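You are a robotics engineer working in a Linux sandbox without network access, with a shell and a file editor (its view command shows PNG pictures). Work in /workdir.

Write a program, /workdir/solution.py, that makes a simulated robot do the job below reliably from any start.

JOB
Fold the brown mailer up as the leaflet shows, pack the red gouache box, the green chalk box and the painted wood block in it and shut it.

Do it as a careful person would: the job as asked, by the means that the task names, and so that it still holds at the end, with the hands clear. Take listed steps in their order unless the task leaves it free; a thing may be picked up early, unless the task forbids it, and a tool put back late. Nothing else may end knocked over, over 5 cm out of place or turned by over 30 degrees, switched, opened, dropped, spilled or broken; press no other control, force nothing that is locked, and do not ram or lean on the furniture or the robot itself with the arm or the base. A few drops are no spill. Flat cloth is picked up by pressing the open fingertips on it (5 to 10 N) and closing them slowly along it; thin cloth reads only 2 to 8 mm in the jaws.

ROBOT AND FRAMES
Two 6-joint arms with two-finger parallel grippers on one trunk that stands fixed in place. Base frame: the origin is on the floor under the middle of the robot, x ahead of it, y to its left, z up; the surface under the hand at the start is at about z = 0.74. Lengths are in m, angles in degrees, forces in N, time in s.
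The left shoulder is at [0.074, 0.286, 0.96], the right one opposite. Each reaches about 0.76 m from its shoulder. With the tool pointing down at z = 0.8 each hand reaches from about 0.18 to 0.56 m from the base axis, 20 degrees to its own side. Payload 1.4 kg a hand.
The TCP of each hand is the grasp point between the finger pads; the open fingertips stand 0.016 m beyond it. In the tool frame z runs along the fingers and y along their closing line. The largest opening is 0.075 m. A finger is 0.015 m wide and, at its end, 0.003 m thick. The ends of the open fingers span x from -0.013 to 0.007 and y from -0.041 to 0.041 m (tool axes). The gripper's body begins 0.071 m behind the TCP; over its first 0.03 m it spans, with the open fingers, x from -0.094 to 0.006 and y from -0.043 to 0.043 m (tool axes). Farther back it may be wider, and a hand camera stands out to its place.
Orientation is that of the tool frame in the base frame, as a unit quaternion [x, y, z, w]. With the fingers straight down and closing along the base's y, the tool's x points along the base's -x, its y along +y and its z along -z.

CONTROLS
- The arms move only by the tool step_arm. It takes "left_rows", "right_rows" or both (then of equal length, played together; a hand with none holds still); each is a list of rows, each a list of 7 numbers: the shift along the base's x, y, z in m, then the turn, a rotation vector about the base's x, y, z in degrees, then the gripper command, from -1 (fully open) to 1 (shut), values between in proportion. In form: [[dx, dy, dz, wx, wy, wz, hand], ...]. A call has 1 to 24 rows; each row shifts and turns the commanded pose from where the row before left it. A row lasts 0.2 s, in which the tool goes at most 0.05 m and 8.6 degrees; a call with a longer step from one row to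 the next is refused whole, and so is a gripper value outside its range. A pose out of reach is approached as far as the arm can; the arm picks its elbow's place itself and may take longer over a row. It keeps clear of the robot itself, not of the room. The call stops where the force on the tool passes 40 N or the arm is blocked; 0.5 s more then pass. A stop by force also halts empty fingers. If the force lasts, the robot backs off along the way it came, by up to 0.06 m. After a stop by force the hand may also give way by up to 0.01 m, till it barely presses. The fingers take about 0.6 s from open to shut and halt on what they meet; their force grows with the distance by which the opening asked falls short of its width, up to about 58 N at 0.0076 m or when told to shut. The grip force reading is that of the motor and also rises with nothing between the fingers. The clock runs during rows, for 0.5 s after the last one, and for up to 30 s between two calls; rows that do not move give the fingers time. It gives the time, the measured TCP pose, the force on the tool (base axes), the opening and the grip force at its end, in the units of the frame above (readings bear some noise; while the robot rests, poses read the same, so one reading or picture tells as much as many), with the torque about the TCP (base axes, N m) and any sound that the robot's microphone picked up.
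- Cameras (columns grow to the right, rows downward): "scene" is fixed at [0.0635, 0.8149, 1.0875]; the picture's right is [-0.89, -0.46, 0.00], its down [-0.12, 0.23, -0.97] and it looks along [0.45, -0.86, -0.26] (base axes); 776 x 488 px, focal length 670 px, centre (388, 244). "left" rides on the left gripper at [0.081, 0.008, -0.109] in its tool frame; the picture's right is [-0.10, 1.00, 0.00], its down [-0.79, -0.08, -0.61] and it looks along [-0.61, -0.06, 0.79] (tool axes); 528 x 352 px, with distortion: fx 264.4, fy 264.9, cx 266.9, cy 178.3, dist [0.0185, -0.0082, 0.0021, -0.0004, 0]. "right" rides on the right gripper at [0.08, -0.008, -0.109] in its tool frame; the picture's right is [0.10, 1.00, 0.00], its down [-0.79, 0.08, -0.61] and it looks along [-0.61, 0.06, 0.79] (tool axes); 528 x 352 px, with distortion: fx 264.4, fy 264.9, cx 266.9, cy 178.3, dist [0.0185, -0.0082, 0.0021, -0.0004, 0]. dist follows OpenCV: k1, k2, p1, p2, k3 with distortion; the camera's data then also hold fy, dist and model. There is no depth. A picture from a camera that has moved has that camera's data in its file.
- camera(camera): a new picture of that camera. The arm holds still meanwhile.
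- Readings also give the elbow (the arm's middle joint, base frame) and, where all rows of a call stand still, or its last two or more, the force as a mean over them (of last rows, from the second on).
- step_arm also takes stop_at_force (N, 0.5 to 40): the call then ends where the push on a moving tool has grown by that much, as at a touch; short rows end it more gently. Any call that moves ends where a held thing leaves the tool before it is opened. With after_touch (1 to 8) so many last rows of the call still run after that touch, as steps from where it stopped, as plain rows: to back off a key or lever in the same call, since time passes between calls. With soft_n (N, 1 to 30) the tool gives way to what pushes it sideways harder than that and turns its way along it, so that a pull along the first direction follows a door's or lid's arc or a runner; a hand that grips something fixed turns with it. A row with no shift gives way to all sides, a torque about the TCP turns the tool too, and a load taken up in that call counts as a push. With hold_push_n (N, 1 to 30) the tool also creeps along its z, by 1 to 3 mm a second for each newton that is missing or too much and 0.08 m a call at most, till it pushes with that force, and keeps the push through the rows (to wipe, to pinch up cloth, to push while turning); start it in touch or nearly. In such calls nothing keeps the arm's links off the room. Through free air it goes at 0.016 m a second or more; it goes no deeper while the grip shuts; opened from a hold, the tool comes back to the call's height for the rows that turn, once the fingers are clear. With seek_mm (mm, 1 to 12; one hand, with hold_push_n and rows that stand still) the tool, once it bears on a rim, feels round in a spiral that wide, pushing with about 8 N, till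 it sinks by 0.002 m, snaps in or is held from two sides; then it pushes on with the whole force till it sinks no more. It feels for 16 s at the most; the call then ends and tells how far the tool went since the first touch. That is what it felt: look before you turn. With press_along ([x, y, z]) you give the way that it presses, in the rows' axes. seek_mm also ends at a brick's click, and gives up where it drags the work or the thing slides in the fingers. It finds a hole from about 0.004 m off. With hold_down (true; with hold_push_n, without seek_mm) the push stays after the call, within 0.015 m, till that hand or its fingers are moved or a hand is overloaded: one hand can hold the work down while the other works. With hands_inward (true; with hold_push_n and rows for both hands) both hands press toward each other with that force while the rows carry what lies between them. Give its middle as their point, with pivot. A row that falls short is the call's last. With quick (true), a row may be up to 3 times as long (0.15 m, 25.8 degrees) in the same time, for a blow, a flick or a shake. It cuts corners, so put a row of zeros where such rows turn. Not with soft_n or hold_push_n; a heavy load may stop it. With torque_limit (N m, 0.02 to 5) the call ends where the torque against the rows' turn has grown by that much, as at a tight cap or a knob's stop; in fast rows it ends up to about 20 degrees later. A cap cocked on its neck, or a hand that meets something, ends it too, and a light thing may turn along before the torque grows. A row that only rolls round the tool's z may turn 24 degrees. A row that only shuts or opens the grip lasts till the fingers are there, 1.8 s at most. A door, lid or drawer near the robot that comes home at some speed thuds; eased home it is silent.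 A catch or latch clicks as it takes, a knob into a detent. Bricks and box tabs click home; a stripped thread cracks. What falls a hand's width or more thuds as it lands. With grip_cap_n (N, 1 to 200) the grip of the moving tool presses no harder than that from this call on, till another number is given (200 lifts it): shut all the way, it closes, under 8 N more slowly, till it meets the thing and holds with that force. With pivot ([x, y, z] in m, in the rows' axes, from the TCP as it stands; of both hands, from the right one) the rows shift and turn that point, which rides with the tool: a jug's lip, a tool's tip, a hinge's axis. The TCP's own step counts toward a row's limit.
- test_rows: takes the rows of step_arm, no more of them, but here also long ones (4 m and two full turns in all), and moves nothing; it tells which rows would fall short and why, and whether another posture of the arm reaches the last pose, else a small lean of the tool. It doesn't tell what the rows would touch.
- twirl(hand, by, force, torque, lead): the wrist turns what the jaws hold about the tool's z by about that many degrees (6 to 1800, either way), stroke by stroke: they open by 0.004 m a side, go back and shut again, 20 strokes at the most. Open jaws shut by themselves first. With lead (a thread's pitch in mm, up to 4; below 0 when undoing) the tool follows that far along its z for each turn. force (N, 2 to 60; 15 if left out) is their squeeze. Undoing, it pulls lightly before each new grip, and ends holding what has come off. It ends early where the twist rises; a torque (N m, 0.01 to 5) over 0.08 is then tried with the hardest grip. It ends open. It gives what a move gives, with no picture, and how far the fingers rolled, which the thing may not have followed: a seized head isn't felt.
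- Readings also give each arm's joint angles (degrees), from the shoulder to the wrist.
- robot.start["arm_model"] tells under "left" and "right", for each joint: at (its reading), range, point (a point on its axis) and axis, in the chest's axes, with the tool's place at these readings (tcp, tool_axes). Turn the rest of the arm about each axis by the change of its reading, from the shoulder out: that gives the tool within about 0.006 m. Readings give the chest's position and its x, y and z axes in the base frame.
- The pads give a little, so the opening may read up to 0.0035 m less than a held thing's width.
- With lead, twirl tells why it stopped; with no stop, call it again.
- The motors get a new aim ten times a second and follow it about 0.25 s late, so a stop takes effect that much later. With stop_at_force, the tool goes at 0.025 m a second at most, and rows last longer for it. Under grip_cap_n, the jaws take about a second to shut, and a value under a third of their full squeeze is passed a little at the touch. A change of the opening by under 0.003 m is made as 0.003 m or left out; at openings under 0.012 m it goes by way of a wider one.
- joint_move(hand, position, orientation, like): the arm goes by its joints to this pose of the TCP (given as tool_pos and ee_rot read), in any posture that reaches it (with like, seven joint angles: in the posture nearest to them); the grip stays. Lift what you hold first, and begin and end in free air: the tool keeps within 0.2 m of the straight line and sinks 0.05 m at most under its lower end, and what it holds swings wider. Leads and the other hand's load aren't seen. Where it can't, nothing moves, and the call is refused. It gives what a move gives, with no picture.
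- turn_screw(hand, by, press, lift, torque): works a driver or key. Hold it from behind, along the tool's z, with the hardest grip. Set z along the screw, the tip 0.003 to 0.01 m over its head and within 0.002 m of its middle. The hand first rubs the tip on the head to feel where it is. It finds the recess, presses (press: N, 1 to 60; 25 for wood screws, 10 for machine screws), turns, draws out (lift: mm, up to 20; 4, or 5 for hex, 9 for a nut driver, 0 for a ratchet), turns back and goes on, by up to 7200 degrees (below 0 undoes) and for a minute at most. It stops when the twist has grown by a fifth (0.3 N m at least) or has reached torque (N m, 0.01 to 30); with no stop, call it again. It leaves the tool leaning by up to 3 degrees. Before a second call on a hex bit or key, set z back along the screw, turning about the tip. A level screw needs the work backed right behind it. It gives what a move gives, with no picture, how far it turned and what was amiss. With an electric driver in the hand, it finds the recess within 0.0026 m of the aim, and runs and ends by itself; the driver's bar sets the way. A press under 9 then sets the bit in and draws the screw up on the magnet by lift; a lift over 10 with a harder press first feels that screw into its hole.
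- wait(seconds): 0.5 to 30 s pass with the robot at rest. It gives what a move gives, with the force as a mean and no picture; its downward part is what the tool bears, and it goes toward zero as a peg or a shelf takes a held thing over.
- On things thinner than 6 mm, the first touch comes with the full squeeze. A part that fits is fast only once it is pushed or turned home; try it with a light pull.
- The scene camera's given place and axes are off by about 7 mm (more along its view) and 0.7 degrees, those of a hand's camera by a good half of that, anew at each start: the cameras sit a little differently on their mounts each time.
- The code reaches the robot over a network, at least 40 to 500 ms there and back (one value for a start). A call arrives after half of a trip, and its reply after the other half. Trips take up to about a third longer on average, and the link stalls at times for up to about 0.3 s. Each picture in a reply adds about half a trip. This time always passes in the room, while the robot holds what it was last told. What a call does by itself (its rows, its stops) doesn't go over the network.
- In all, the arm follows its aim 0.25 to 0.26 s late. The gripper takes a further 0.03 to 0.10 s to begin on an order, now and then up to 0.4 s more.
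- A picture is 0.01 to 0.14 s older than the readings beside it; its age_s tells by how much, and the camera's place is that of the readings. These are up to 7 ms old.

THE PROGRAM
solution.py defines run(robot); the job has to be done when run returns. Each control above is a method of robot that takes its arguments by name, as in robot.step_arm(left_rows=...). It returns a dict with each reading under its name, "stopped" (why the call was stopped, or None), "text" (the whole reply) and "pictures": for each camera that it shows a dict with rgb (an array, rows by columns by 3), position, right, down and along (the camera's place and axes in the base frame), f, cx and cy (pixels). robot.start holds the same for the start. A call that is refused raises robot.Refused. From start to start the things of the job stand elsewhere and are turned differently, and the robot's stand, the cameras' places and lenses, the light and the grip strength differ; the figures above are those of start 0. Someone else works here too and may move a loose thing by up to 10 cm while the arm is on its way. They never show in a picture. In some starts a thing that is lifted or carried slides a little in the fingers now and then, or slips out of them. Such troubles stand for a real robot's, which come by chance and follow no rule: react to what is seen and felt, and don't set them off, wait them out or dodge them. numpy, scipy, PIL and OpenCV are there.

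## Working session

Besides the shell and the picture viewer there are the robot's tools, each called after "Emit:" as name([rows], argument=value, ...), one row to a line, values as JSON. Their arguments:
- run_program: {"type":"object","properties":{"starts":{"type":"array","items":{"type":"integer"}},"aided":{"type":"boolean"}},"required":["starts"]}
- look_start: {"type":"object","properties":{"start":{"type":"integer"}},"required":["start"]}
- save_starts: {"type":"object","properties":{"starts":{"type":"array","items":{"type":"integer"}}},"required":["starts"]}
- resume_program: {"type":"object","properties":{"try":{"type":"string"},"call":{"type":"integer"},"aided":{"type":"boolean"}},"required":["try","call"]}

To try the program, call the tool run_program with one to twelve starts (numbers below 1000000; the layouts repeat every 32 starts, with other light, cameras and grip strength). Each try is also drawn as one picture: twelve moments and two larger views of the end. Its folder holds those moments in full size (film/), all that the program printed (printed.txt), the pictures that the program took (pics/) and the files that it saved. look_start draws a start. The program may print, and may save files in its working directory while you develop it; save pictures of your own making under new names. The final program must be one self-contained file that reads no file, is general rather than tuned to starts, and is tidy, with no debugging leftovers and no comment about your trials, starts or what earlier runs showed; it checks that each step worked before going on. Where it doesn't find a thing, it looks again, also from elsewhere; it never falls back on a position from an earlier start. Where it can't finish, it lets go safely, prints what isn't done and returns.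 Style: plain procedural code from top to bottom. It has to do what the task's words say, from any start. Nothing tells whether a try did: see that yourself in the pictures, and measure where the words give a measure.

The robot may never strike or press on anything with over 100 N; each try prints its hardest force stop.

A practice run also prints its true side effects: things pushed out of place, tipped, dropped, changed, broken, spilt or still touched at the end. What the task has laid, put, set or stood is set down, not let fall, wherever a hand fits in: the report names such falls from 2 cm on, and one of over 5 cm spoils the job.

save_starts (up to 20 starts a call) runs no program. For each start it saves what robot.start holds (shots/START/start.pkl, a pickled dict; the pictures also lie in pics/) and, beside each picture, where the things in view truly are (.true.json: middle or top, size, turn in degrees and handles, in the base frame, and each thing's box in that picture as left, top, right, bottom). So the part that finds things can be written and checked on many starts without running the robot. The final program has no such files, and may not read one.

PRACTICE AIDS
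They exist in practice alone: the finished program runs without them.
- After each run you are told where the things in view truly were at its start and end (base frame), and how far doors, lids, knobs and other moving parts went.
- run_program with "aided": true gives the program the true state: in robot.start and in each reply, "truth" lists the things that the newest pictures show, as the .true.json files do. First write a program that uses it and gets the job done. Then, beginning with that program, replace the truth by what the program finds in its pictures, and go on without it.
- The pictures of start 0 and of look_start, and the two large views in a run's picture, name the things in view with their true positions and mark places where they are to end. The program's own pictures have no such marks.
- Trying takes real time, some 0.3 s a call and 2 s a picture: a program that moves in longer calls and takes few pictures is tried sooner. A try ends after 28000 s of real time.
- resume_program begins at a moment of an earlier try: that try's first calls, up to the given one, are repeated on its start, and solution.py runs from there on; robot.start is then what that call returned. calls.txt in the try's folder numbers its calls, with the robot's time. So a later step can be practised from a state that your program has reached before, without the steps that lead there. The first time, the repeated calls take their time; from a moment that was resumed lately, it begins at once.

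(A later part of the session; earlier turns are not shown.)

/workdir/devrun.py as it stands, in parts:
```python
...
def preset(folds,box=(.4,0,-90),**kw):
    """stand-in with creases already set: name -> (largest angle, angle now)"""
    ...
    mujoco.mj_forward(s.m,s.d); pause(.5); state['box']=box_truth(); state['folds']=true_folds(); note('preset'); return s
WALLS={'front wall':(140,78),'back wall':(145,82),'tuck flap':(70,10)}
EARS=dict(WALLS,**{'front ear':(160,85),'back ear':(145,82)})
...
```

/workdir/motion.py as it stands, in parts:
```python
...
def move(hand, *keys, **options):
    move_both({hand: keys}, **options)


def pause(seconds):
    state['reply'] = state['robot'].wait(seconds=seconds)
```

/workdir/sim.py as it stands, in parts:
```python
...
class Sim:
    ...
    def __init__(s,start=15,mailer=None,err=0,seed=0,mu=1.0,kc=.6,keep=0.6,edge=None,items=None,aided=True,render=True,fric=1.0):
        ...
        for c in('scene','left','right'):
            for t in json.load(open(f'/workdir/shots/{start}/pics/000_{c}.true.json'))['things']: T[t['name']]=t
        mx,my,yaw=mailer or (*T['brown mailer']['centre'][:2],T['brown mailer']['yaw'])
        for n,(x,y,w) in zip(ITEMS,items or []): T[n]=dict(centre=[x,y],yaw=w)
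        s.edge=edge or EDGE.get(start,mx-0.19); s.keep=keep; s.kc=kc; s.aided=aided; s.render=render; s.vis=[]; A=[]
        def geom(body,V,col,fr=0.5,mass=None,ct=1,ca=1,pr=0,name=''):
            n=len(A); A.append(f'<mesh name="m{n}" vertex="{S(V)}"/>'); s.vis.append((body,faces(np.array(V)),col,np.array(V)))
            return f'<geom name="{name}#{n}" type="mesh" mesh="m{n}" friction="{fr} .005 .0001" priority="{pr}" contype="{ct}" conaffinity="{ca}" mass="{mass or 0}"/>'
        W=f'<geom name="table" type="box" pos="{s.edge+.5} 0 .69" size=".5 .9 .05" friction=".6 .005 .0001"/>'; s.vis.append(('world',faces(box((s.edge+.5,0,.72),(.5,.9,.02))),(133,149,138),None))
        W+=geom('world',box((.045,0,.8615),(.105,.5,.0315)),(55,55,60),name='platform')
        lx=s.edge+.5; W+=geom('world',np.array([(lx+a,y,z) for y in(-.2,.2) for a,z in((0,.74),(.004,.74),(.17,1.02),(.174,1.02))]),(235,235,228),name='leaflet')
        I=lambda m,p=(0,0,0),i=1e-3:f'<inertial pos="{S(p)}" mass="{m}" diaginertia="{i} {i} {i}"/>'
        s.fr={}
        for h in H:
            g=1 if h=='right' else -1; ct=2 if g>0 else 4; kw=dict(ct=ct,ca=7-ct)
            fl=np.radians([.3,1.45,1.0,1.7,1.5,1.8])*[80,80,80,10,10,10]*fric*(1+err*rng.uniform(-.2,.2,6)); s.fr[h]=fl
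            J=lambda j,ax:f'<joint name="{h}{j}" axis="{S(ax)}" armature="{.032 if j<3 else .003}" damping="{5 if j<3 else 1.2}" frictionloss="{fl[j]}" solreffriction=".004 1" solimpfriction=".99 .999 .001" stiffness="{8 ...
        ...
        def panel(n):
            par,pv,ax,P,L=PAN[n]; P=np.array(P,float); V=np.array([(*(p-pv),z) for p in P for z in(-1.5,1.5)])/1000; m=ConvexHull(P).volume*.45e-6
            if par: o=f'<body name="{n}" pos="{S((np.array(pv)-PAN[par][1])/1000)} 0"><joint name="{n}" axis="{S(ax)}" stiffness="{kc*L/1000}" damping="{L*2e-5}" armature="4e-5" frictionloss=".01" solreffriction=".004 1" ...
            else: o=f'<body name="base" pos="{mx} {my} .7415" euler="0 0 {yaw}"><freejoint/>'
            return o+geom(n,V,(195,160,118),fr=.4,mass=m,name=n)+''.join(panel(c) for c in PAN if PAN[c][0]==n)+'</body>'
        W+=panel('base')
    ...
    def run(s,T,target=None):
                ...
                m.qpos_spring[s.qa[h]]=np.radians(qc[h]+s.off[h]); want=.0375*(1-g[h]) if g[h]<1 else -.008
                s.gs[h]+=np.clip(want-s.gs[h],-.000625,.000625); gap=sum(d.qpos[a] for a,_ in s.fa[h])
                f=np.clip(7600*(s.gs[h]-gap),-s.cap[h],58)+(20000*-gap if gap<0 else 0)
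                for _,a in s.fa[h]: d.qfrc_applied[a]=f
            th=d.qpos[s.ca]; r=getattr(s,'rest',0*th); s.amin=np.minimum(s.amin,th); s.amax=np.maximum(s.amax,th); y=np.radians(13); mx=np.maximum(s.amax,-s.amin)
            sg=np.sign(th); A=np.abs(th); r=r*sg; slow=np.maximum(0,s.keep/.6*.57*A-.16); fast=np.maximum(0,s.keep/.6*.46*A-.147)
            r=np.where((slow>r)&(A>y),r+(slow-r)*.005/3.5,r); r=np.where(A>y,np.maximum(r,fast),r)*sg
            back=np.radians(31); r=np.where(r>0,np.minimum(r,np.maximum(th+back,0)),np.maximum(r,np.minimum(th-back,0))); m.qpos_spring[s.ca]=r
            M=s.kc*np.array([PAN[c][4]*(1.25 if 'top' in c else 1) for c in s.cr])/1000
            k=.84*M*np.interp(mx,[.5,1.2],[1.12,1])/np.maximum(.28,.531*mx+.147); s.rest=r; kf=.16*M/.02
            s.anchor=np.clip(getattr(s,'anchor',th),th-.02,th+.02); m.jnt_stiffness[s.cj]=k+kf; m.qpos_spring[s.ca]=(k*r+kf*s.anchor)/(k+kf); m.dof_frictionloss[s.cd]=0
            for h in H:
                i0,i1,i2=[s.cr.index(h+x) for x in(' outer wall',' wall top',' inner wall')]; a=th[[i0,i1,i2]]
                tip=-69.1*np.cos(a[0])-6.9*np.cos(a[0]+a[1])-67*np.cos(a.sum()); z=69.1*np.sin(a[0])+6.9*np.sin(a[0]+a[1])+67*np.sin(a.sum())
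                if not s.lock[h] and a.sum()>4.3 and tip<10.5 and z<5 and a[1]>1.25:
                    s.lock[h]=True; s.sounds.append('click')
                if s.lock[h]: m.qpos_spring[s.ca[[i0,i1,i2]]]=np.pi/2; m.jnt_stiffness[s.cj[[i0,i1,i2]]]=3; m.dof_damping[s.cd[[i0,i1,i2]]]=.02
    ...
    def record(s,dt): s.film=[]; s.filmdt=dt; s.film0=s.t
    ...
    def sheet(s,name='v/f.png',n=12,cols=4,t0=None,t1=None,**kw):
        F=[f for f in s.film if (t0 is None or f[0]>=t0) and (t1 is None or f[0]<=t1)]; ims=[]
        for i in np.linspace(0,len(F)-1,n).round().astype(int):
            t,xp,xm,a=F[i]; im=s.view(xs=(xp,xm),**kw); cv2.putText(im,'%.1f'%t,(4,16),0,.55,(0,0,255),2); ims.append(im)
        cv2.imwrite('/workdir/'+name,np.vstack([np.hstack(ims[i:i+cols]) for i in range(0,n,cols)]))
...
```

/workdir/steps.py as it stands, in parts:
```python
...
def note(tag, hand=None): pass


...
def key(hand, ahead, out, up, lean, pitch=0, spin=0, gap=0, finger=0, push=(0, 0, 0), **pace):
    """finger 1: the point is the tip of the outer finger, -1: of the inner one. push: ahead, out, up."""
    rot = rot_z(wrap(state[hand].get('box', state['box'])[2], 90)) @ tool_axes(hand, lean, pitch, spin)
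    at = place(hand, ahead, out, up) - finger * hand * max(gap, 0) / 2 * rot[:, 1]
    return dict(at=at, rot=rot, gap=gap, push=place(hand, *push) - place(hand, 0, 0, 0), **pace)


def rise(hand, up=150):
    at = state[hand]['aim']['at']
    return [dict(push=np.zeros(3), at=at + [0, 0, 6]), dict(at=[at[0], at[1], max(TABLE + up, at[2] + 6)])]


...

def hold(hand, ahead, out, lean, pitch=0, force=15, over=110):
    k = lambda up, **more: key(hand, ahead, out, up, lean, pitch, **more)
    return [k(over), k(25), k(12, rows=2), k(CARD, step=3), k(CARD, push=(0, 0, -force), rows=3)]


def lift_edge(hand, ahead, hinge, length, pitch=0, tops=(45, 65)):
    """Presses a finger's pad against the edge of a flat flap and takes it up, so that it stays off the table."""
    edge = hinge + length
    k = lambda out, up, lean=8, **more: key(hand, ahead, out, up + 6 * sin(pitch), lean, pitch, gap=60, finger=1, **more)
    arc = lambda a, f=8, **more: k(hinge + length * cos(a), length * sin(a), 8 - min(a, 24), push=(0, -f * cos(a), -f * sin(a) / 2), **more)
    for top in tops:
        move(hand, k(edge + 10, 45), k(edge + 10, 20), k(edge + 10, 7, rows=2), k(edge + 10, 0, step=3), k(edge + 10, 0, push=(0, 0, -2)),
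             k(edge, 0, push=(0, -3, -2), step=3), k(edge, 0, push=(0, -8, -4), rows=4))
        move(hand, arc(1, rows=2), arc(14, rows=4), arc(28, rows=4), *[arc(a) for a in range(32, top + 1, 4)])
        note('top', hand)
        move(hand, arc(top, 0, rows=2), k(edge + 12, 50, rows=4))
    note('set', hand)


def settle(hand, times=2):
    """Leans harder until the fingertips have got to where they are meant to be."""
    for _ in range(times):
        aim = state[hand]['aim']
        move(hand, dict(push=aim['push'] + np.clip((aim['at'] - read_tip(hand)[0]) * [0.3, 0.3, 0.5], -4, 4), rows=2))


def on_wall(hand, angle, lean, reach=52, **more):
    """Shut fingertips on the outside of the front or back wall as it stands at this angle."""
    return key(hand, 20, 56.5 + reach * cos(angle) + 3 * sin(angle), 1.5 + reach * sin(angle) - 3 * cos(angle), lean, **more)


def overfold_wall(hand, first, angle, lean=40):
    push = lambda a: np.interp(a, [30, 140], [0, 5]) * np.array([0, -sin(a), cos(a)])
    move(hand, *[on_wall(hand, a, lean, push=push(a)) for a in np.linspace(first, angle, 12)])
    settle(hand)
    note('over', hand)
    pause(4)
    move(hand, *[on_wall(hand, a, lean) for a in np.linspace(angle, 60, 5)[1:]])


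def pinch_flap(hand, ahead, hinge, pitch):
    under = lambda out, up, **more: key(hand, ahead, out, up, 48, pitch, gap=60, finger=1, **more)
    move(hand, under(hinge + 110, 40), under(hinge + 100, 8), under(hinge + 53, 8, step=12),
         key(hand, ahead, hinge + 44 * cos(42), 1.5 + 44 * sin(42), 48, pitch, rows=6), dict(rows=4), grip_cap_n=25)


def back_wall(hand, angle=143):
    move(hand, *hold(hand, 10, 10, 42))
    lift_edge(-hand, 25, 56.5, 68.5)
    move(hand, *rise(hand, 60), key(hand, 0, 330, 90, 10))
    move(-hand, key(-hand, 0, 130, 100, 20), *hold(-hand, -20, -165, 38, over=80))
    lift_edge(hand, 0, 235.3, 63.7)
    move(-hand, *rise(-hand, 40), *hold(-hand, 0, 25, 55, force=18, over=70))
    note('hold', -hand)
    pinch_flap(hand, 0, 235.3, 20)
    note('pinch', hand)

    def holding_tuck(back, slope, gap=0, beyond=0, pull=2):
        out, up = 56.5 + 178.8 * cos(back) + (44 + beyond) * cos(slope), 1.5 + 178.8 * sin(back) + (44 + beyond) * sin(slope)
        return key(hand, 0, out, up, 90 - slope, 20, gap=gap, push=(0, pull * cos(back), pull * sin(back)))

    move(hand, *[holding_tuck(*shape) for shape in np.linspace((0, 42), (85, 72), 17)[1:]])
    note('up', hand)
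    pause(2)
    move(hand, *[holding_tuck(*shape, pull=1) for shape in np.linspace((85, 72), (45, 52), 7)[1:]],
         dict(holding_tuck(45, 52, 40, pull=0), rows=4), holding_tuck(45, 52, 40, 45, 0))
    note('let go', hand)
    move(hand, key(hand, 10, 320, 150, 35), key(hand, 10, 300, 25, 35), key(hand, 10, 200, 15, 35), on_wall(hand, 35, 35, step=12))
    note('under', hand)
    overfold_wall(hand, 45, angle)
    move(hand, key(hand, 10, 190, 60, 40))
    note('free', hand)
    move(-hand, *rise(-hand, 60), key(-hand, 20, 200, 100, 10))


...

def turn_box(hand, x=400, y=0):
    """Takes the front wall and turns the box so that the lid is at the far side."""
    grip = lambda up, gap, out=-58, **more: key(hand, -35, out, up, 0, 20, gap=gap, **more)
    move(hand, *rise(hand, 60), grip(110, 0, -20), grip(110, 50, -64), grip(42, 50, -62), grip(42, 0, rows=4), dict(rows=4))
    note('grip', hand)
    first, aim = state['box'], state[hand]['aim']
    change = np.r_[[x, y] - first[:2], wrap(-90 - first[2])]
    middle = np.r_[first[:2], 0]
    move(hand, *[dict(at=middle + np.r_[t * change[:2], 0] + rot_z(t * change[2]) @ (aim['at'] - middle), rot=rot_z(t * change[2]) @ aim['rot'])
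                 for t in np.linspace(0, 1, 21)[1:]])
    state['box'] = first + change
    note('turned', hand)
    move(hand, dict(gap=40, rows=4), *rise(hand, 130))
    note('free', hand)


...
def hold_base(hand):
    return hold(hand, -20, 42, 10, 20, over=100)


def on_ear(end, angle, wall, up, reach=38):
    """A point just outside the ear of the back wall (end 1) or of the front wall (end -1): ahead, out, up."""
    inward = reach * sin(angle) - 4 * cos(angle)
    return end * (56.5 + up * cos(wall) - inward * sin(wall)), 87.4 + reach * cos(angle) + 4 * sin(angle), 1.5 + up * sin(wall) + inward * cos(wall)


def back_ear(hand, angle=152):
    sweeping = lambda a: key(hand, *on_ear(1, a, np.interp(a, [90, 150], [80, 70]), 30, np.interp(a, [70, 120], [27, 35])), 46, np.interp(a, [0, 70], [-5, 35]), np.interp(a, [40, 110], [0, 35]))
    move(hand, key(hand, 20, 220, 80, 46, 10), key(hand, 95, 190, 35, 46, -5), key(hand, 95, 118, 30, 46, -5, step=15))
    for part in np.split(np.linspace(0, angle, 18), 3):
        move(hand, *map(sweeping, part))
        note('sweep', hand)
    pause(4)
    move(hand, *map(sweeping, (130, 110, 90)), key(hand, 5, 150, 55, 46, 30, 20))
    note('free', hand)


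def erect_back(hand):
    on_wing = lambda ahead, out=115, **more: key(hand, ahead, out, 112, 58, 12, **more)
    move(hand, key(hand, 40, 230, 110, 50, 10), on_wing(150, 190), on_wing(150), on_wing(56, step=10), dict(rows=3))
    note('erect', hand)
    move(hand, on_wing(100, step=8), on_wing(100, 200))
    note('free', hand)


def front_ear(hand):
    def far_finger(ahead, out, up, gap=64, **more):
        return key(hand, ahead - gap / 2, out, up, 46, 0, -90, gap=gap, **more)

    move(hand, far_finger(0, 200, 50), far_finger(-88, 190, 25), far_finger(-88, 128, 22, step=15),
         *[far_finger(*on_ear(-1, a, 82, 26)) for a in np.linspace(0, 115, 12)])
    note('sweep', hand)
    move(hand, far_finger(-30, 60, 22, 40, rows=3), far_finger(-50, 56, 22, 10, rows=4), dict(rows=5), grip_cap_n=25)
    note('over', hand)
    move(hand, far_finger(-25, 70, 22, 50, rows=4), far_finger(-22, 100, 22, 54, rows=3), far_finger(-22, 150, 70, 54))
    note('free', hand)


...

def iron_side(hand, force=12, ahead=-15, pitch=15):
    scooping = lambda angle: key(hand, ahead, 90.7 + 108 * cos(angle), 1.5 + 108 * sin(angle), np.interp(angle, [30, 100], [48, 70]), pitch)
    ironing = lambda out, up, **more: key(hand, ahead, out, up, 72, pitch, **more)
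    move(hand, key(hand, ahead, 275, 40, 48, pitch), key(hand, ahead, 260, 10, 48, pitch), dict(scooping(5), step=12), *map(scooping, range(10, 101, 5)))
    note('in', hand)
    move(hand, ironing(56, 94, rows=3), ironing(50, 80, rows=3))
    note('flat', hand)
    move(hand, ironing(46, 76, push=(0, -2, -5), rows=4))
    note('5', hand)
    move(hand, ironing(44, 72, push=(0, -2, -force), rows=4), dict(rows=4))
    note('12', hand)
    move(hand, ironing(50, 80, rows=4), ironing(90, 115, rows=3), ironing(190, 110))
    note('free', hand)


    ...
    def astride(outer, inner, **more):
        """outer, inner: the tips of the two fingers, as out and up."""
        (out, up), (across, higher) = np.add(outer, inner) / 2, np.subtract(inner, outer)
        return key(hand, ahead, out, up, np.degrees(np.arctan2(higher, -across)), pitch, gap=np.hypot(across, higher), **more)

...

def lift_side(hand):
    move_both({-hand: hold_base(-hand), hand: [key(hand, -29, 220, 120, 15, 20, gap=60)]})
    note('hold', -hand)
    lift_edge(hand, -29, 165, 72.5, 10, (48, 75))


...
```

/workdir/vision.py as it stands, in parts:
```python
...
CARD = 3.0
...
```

```bash
cd /workdir
python3 - <<'E'
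s=open('sim.py').read()
s=s.replace("(1.25 if 'top' in c else 1)","(1.35 if 'top' in c else 1)").replace("kc=.6,","kc=.48,").replace("geom(n,V,(195,160,118),fr=.4,","geom(n,V,(195,160,118),fr=.7,")
s=s.replace("""range="{-60 if n=='tuck flap' else -2 if n=='lid' else -30} 178\"""","""range="{-2 if n=='lid' else -140} 178\"""")
s=s.replace('size=".5 .9 .05" friction=".6 .005 .0001"','size=".5 .9 .05" friction=".6 .005 .0001" priority="1"')
open('sim.py','w').write(s)
s=open('devrun.py').read()
s=s.replace("WALLS={'front wall':(140,78),'back wall':(145,82),'tuck flap':(70,10)}","WALLS={'front wall':(160,89),'back wall':(162,90),'tuck flap':(70,10)}")
open('devrun.py','w').write(s)
s=open('steps.py').read()
s=s.replace("move(hand, k(edge + 10, 45), k(edge + 10, 20), k(edge + 10, 7, rows=2), k(edge + 10, 0, step=3), k(edge + 10, 0, push=(0, 0, -2)),","move(hand, k(edge + 16, 45), k(edge + 16, 20), k(edge + 16, 7, rows=2), k(edge + 16, 0, step=3), k(edge + 16, 0, push=(0, 0, -2)),")
s=s.replace("k(edge + 12, 50, rows=4))","k(edge + 16, 50, rows=4))")
a=s.index("def overfold_wall"); b=s.index("def pinch_flap")
s=s[:a]+'''def overfold_wall(hand, first, lean, holder_away, angle=166):
    """Folds a wall far past upright, as it springs back by about two fifths. The holding hand makes room on the way."""
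    pushing = lambda a: on_wall(hand, a, lean, push=np.interp(a, [30, 140], [0, 4]) * np.array([0, -sin(a), cos(a)]))
    move(hand, *map(pushing, np.linspace(first, 142, 12)))
    note('142', hand)
    move(-hand, *holder_away)
    move(hand, *map(pushing, np.linspace(146, angle, 6)))
    settle(hand, 1)
    note('over', hand)
    pause(5)
    move(hand, *[on_wall(hand, a, lean) for a in np.linspace(angle, 70, 9)[1:]])


'''+s[b:]
a=s.index("    overfold_wall(hand, 45, angle)"); b=s.index("def turn_box")
s=s[:a]+'''    overfold_wall(hand, 45, 40, [key(-hand, 0, 25, CARD + 3, 55, rows=3), key(-hand, 0, 120, 60, 55), key(-hand, 0, 230, 120, 45)])
    move(hand, key(hand, 10, 190, 60, 40))
    note('free', hand)
    move(-hand, key(-hand, 0, 120, 125, 60), key(-hand, 0, 20, 125, 65), key(-hand, 0, -66, 125, 65, step=12), key(-hand, 0, 60, 125, 60), key(-hand, 20, 200, 100, 20))
    note('set', -hand)


def front_wall(hand):
    move(-hand, key(-hand, 0, 190, 270, 25, 35), key(-hand, 0, 0, 275, 10, 38), key(-hand, 0, -25, 200, 0, 30), key(-hand, -20, -20, 40, 0, 30), *hold(-hand, -20, 20, 0, 30, over=30))
    note('hold', -hand)
    move(hand, key(hand, 20, 145, 25, 45), key(hand, 20, 140, 8, 45), on_wall(hand, 10, 45, 58, rows=2))
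    overfold_wall(hand, 25, 48, rise(-hand, 110))
    move(hand, key(hand, 10, 130, 110, 30), key(hand, 0, 330, 150, 20))
    note('free', hand)


'''+s[b:]
s=s.replace("def back_wall(hand, angle=143):","def back_wall(hand):")
s=s.replace("move(hand, *rise(hand, 60), grip(110, 0, -20), grip(110, 50, -64), grip(42, 50, -62), grip(42, 0, rows=4), dict(rows=4))","move(hand, grip(110, 0, -20), grip(110, 70, -52), grip(42, 70, -52), grip(42, 0, -56, rows=5), dict(rows=4))")
s=s.replace("return hold(hand, -20, 42, 10, 20, over=100)","return hold(hand, -10, 52, 10, 20, -30, over=100)")
s=s.replace("""def hold(hand, ahead, out, lean, pitch=0, force=15, over=110):
    k = lambda up, **more: key(hand, ahead, out, up, lean, pitch, **more)""","""def hold(hand, ahead, out, lean, pitch=0, spin=0, force=15, over=110):
    k = lambda up, **more: key(hand, ahead, out, up, lean, pitch, spin, **more)""")
a=s.index("def iron_side"); b=s.index("def lift_side")
s=s[:a]+'''def astride(hand, outer, inner, **more):
    """outer, inner: the tips of the two fingers at a side wall, as out and up."""
    (out, up), (across, higher) = np.add(outer, inner) / 2, np.subtract(inner, outer)
    return key(hand, -15, out, up, np.degrees(np.arctan2(higher, -across)), 15, gap=np.hypot(across, higher), **more)


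def scooping(hand, angle, reach=108):
    return key(hand, -15, 90.7 + reach * cos(angle), 1.5 + reach * sin(angle), 48, 15, gap=np.clip(angle - 35, 0, 52), finger=-1)


def iron_side(hand):
    ironing = lambda out, up, lean=72, gap=0, **more: key(hand, -15, out, up, lean, 15, gap=gap, finger=1, **more)
    move(hand, key(hand, -15, 275, 40, 48, 15), key(hand, -15, 260, 10, 48, 15), dict(scooping(hand, 5), step=12),
         *[scooping(hand, angle) for angle in range(10, 91, 5)], astride(hand, (95, 56), (62, 104), rows=3))
    note('in', hand)
    move(hand, ironing(93, 72, 66, 40, rows=3), ironing(88, 85, 72, 20, rows=3), ironing(76, 91, rows=2))
    note('crest', hand)
    move(hand, ironing(56, 84, rows=3), ironing(48, 75, push=(0, -2, -5), rows=3))
    note('5', hand)
    move(hand, ironing(44, 70, push=(0, -2, -14), rows=4), dict(rows=14))
    note('14', hand)
    move(hand, ironing(50, 80, rows=4), ironing(110, 105, rows=3), ironing(190, 100, 55))
    note('free', hand)


def roll_side(hand):
    move(hand, astride(hand, (200, 30), (165, 70)), astride(hand, (150, 22), (120, 70), step=15), astride(hand, (122, 42), (85, 92), step=10), astride(hand, (97, 54), (60, 88), step=8))
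    note('in', hand)
    move(hand, astride(hand, (95, 50), (50, 70), rows=3))
    note('70', hand)
    move(hand, astride(hand, (94, 42), (48, 48), rows=3))
    note('100', hand)
    move(hand, astride(hand, (94, 30), (56, 30), rows=3))
    note('140', hand)
    move(hand, astride(hand, (93, 20), (70, 20), rows=3), grip_cap_n=25)
    note('150', hand)
    move(hand, key(hand, -15, 87.3, 17, 0, 15, rows=3), dict(rows=4))
    note('shut', hand)
    move(hand, dict(rows=5), grip_cap_n=58)
    note('58', hand)
    move(hand, key(hand, -15, 87.3, 24, 0, 15, gap=26, rows=4), key(hand, -15, 87.3, 110, 0, 15, gap=26))
    note('free', hand)


'''+s[b:]
s=s.replace("[80, 70]), 30,","[88, 78]), 30,").replace("on_ear(-1, a, 82, 26)","on_ear(-1, a, 88, 26)")
s=s.replace("key(hand, 95, 190, 35, 46, -5), key(hand, 95, 118, 30, 46, -5, step=15)","key(hand, 105, 190, 35, 46, -5), key(hand, 105, 118, 30, 46, -5, step=15)")
s=s.replace("far_finger(-88, 190, 25), far_finger(-88, 128, 22, step=15)","far_finger(-98, 190, 25), far_finger(-98, 128, 22, step=15)")
s=s.replace("on_wing(56, step=10)","on_wing(60, step=10)")
open('steps.py','w').write(s)
E
cat t1.py; cat > t3.py <<'E'
from devrun import *
s=preset(EARS); s.record(.2); t0=s.t
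try:
    lift_side(1); t0=s.t; iron_side(1); roll_side(1)
except Trouble as e: print(e)
s.sheet(name='v/f3.png',az=180,el=4,dist=.4,at=(.4,.12,.81),n=16,t0=t0+5,t1=s.t-4)
E
python3 t3.py > /tmp/o0 & python3 t1.py > /tmp/o1; wait; cat /tmp/o0; echo; cat /tmp/o1
```

```text
from devrun import *
from sim import Sim
s=Sim(15,mailer=(.40,-.05,0),items=FAR,render=False); local(s)
try:
    s.record(.5); back_wall(1); save('back'); front_wall(-1); save('front'); turn_box(1); save('turned')
except Trouble as e: print(e)
s.sheet(az=175,el=15,dist=.8,at=(.4,.03,.86),t0=38,n=16)
  3   3 preset F=89 B=90 T=11 rbe=82 rfe=85 lbe=82 lfe=85  {}
  4   8 hold   r e(-3,-3,2) w1 F(-2,1,25) g0 B=87  {rf1|base 15 rf-1|base 15}
  6  16 top    l e(0,-6,0) w1 F(0,4,3) g60 lt=8 lI=44 box(1,0,0)  {lf1|table 16 lf1|lI 19}
  9  26 top    l e(2,-11,-7) w3 F(1,1,0) g60 B=83 lO=3 lI=72 box(2,0,0)  {lf1|lI 8 lmotor|T 1 lf-1|lI 2 lf1|table 17}
 10  28 set    l e(0,3,0) w1 F(0,0,0) g60 lO=1 lt=2 lI=34  {lf1|lI 1}
 12  36 in     l e(-1,1,0) w0 F(0,1,0) g58 lbe=89 lfe=90 lO=88 lt=6 lI=49 box(3,1,0)  {lf-1|lI 2 lf1|lI 1 lf1|lO 2}
 13  38 crest  l e(4,15,-12) w4 F(-2,10,-2) g0 lbe=91 lO=90 lt=18 lI=34 box(5,-1,-2)  {lf1|lO 4 lf-1|lI 11 lf1|lt 12 lf-1|lt 5}
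 14  40 5      l e(26,27,2) w7 F(-3,21,11) g0 lbe=94 lfe=116 lt=61 lI=47 box(17,-12,-9)  {lf1|lt 7 lf-1|lt 6 lf1|lI 11 lf-1|lI 11 rf1|F 9}
 15  44 14     l e(29,30,6) w7 F(-4,25,22) g0 lI=46 box(18,-14,-10)  {lf1|lt 12 lf1|lI 8 lf-1|lt 10 lf-1|lI 8 rf1|F 4}
 16  47 free   l e(2,2,2) w1 F(0,0,0) g0 lbe=85 lfe=89 lO=50 lt=33 lI=36  {lf1|lt 12 lf1|lI 8 lf-1|lt 9 lf-1|lI 8 rf1|F 2}
 17  51 in     l e(-14,0,-4) w3 F(-2,1,0) g50 F=88 lbe=89 lO=88 lI=33  {rf1|F 0 lf-1|lI 3}
 18  52 70     l e(-14,3,0) w3 F(-4,2,4) g49 lbe=92 lO=90 lt=45 lI=48 box(19,-14,-11)  {lf-1|lI 4 rf1|F 2 lf-1|F 7}
 19  53 100    l e(-14,4,22) w3 F(-5,5,15) g46 CLEAR38  {lf-1|F 15 lf-1|lI 5 rf1|F 5}
 20  54 140    l e(-14,-4,39) w4 F(-7,4,22) g38 CLEAR31  {lf-1|F 23 lf-1|lI 6}
 21  56 150    l e(-15,-12,49) w5 F(-2,6,37) g27 lbe=89 lO=87 CLEAR31  {lf-1|F 30 lf-1|lI 9 lf1|F 27}
 22  58 shut   l e(-15,-14,51) w6 F(-13,6,37) g22 F=86 lO=83 box(20,-14,-11) CLEAR36  {lf1|F 27 lf-1|F 35 lf-1|lI 9}
 23  59 58     l e(-17,-17,49) w7 F(-11,3,28) g0 lbe=87 lO=76 CLEAR40  {lf1|F 59 lf-1|F 57 lf-1|lI 9 rf1|F 8}
 24  61 free   l e(-3,-5,5) w2 F(0,0,0) g26 lbe=85 lO=66 lt=34 lI=37 CLEAR42  {lf1|F 9 lf-1|F 22 lf-1|lI 7 rf1|F 7}

  5  15 top    r e(-2,0,0) w1 F(0,6,3) g60 F=44  {rf-1|table 10 rf-1|F 8}
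  8  26 top    r e(-2,-12,-6) w2 F(0,2,2) g60 F=77  {rf-1|F 8 rf1|F 2 rf-1|table 12}
  9  28 set    r e(1,4,0) w1 F(0,0,0) g60 F=37  {rf-1|F 2}
 13  44 top    l e(0,0,1) w1 F(0,5,3) g60 T=46  {lf1|base 8 lf-1|base 8 rf1|Lid 9 rf-1|Lid 9 lf1|table 12 lf1|T 9}
 16  55 top    l e(1,-15,-4) w3 F(-1,1,0) g60 T=82 CLEAR41  {lf1|T 8 rf1|Lid 9 rf-1|Lid 9 lf-1|T 1 lf1|table 17}
 17  57 set    l e(1,4,0) w1 F(0,0,0) g60 T=40  {lf1|T 1 rf1|Lid 9 rf-1|Lid 9}
 18  61 hold   r e(2,3,1) w0 F(-1,3,20) g0 F=26 box(2,3,0)  {rf1|Lid 9 rf-1|Lid 9 rf-1|rfe 0 rbody|F 3 rf-1|F 2 rf1|base 10 rf-1|base 10}
 19  66 pinch  l e(-1,0,-1) w0 F(-1,0,0) g3  {rbody|F 4 rf-1|F 1 lf1|T 11 lf-1|T 9}
 20  70 up     l e(-1,3,-4) w1 F(0,0,-3) g3 B=81 Lid=6 T=-14  {lf1|T 8 lf-1|T 8 rbody|F 3 rf-1|F 1}
 22  75 let go l e(2,1,4) w1 F(0,0,0) g40 B=22 Lid=0 T=5  {lf1|T 10 lf-1|T 10 rbody|F 2 rf-1|F 1}
 23  80 under  l e(-5,127,-29) w25 F(-3,31,10) g0 F=24 B=0 Lid=14 T=90 box(5,-7,-1)  {rbody|F 7 rf-1|F 2 lbody|T 12 lf-1|T 29 lf1|table 5 rf-1|rfe 0}
 24  83 142    l e(-3,0,-7) w1 F(-1,3,3) g0 B=23 Lid=158 T=-3 box(6,-9,-2)  {lf1|table 6 lf-1|T 37 rbody|F 6 rf-1|rfe 2 rf-1|F 1 lf1|Lid 24 rf1|T 17}
 27  88 over   l e(7,-6,-2) w2 F(0,0,0) g0 B=36 T=-10 box(4,-3,-1) CLEAR42  {lf1|Lid 6 rbody|F 2 rf1|T 4 rf-1|F 1 lf1|T 1}
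 30  97 free   l e(2,3,0) w1 F(0,0,0) g0 B=30 Lid=114 box(4,-2,-1)  {lf1|T 0 lf1|Lid 1}
 32 103 set    r e(0,0,0) w0 F(0,0,0) g0 B=25 Lid=95  {rf-1|T 0}
 34 111 hold   l e(1,2,3) w0 F(-2,2,25) g0 Lid=91  {lf1|base 13 lf-1|base 14}
 36 116 142    r e(2,3,1) w1 F(0,5,5) g0 F=138 rfe=-2 lfe=-2 CLEAR41  {rf1|F 4 rf-1|F 3}
 39 121 over   r e(3,2,19) w2 F(-1,7,16) g0 F=140 rfe=-5 lfe=-4 box(6,8,0) CLEAR30  {rf1|F 12 rf-1|F 8 lbody|T 1}
 42 131 free   r e(0,3,0) w1 F(0,0,0) g0 F=85 rfe=-3 lfe=-3 box(6,17,0)  {rf1|F 11 rf-1|F 7}
 43 134 grip   l e(-1,5,-2) w1 F(0,0,0) g3 F=88 box(6,6,0) tilt1  {lf1|F 7 lf-1|F 10}
 44 139 turned l e(3,1,0) w1 F(0,1,0) g3 box(4,-6,1) tilt2  {lf1|F 10 lf-1|F 10}
 45 141 free   l e(3,-1,4) w1 F(0,0,0) g40 F=85  {lf1|F 8 lf-1|F 9}
```

```bash
cd /workdir && ls && wc -l *.py
```

```text
__pycache__
acts.py
avg.py
cal1.py
cal10.py
cal2.py
cal3.py
cal4.py
cal5.py
cal6.py
cal7.py
cal8.py
cal9.py
cal_obs.pkl
col.py
dev.py
devrun.py
dry.py
env.py
fing.py
fing2.py
fit0.py
g1.py
g2.py
geo.py
guard.py
k1.py
kin0.py
lag.py
last
loc.py
motion.py
pics
plot.py
rect.py
runs
sheet.py
shots
sim.py
solution.py
start0
states
steps.py
t1.py
t1b.py
t2.py
t3.py
t4.py
t5.py
v
vision.py
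    62 acts.py
    22 avg.py
    37 cal1.py
    15 cal10.py
    31 cal2.py
    34 cal3.py
    18 cal4.py
    13 cal5.py
    22 cal6.py
    31 cal7.py
     8 cal8.py
    59 cal9.py
    11 col.py
   144 dev.py
   116 devrun.py
     9 dry.py
    16 env.py
    18 fing.py
    41 fing2.py
    46 fit0.py
    14 g1.py
    45 g2.py
    18 geo.py
    17 guard.py
    14 k1.py
    15 kin0.py
    12 lag.py
    49 loc.py
   176 motion.py
     9 plot.py
    19 rect.py
    12 sheet.py
   228 sim.py
     8 solution.py
   354 steps.py
     7 t1.py
     3 t1b.py
     4 t2.py
     6 t3.py
     2 t4.py
    10 t5.py
   286 vision.py
  2061 total
```

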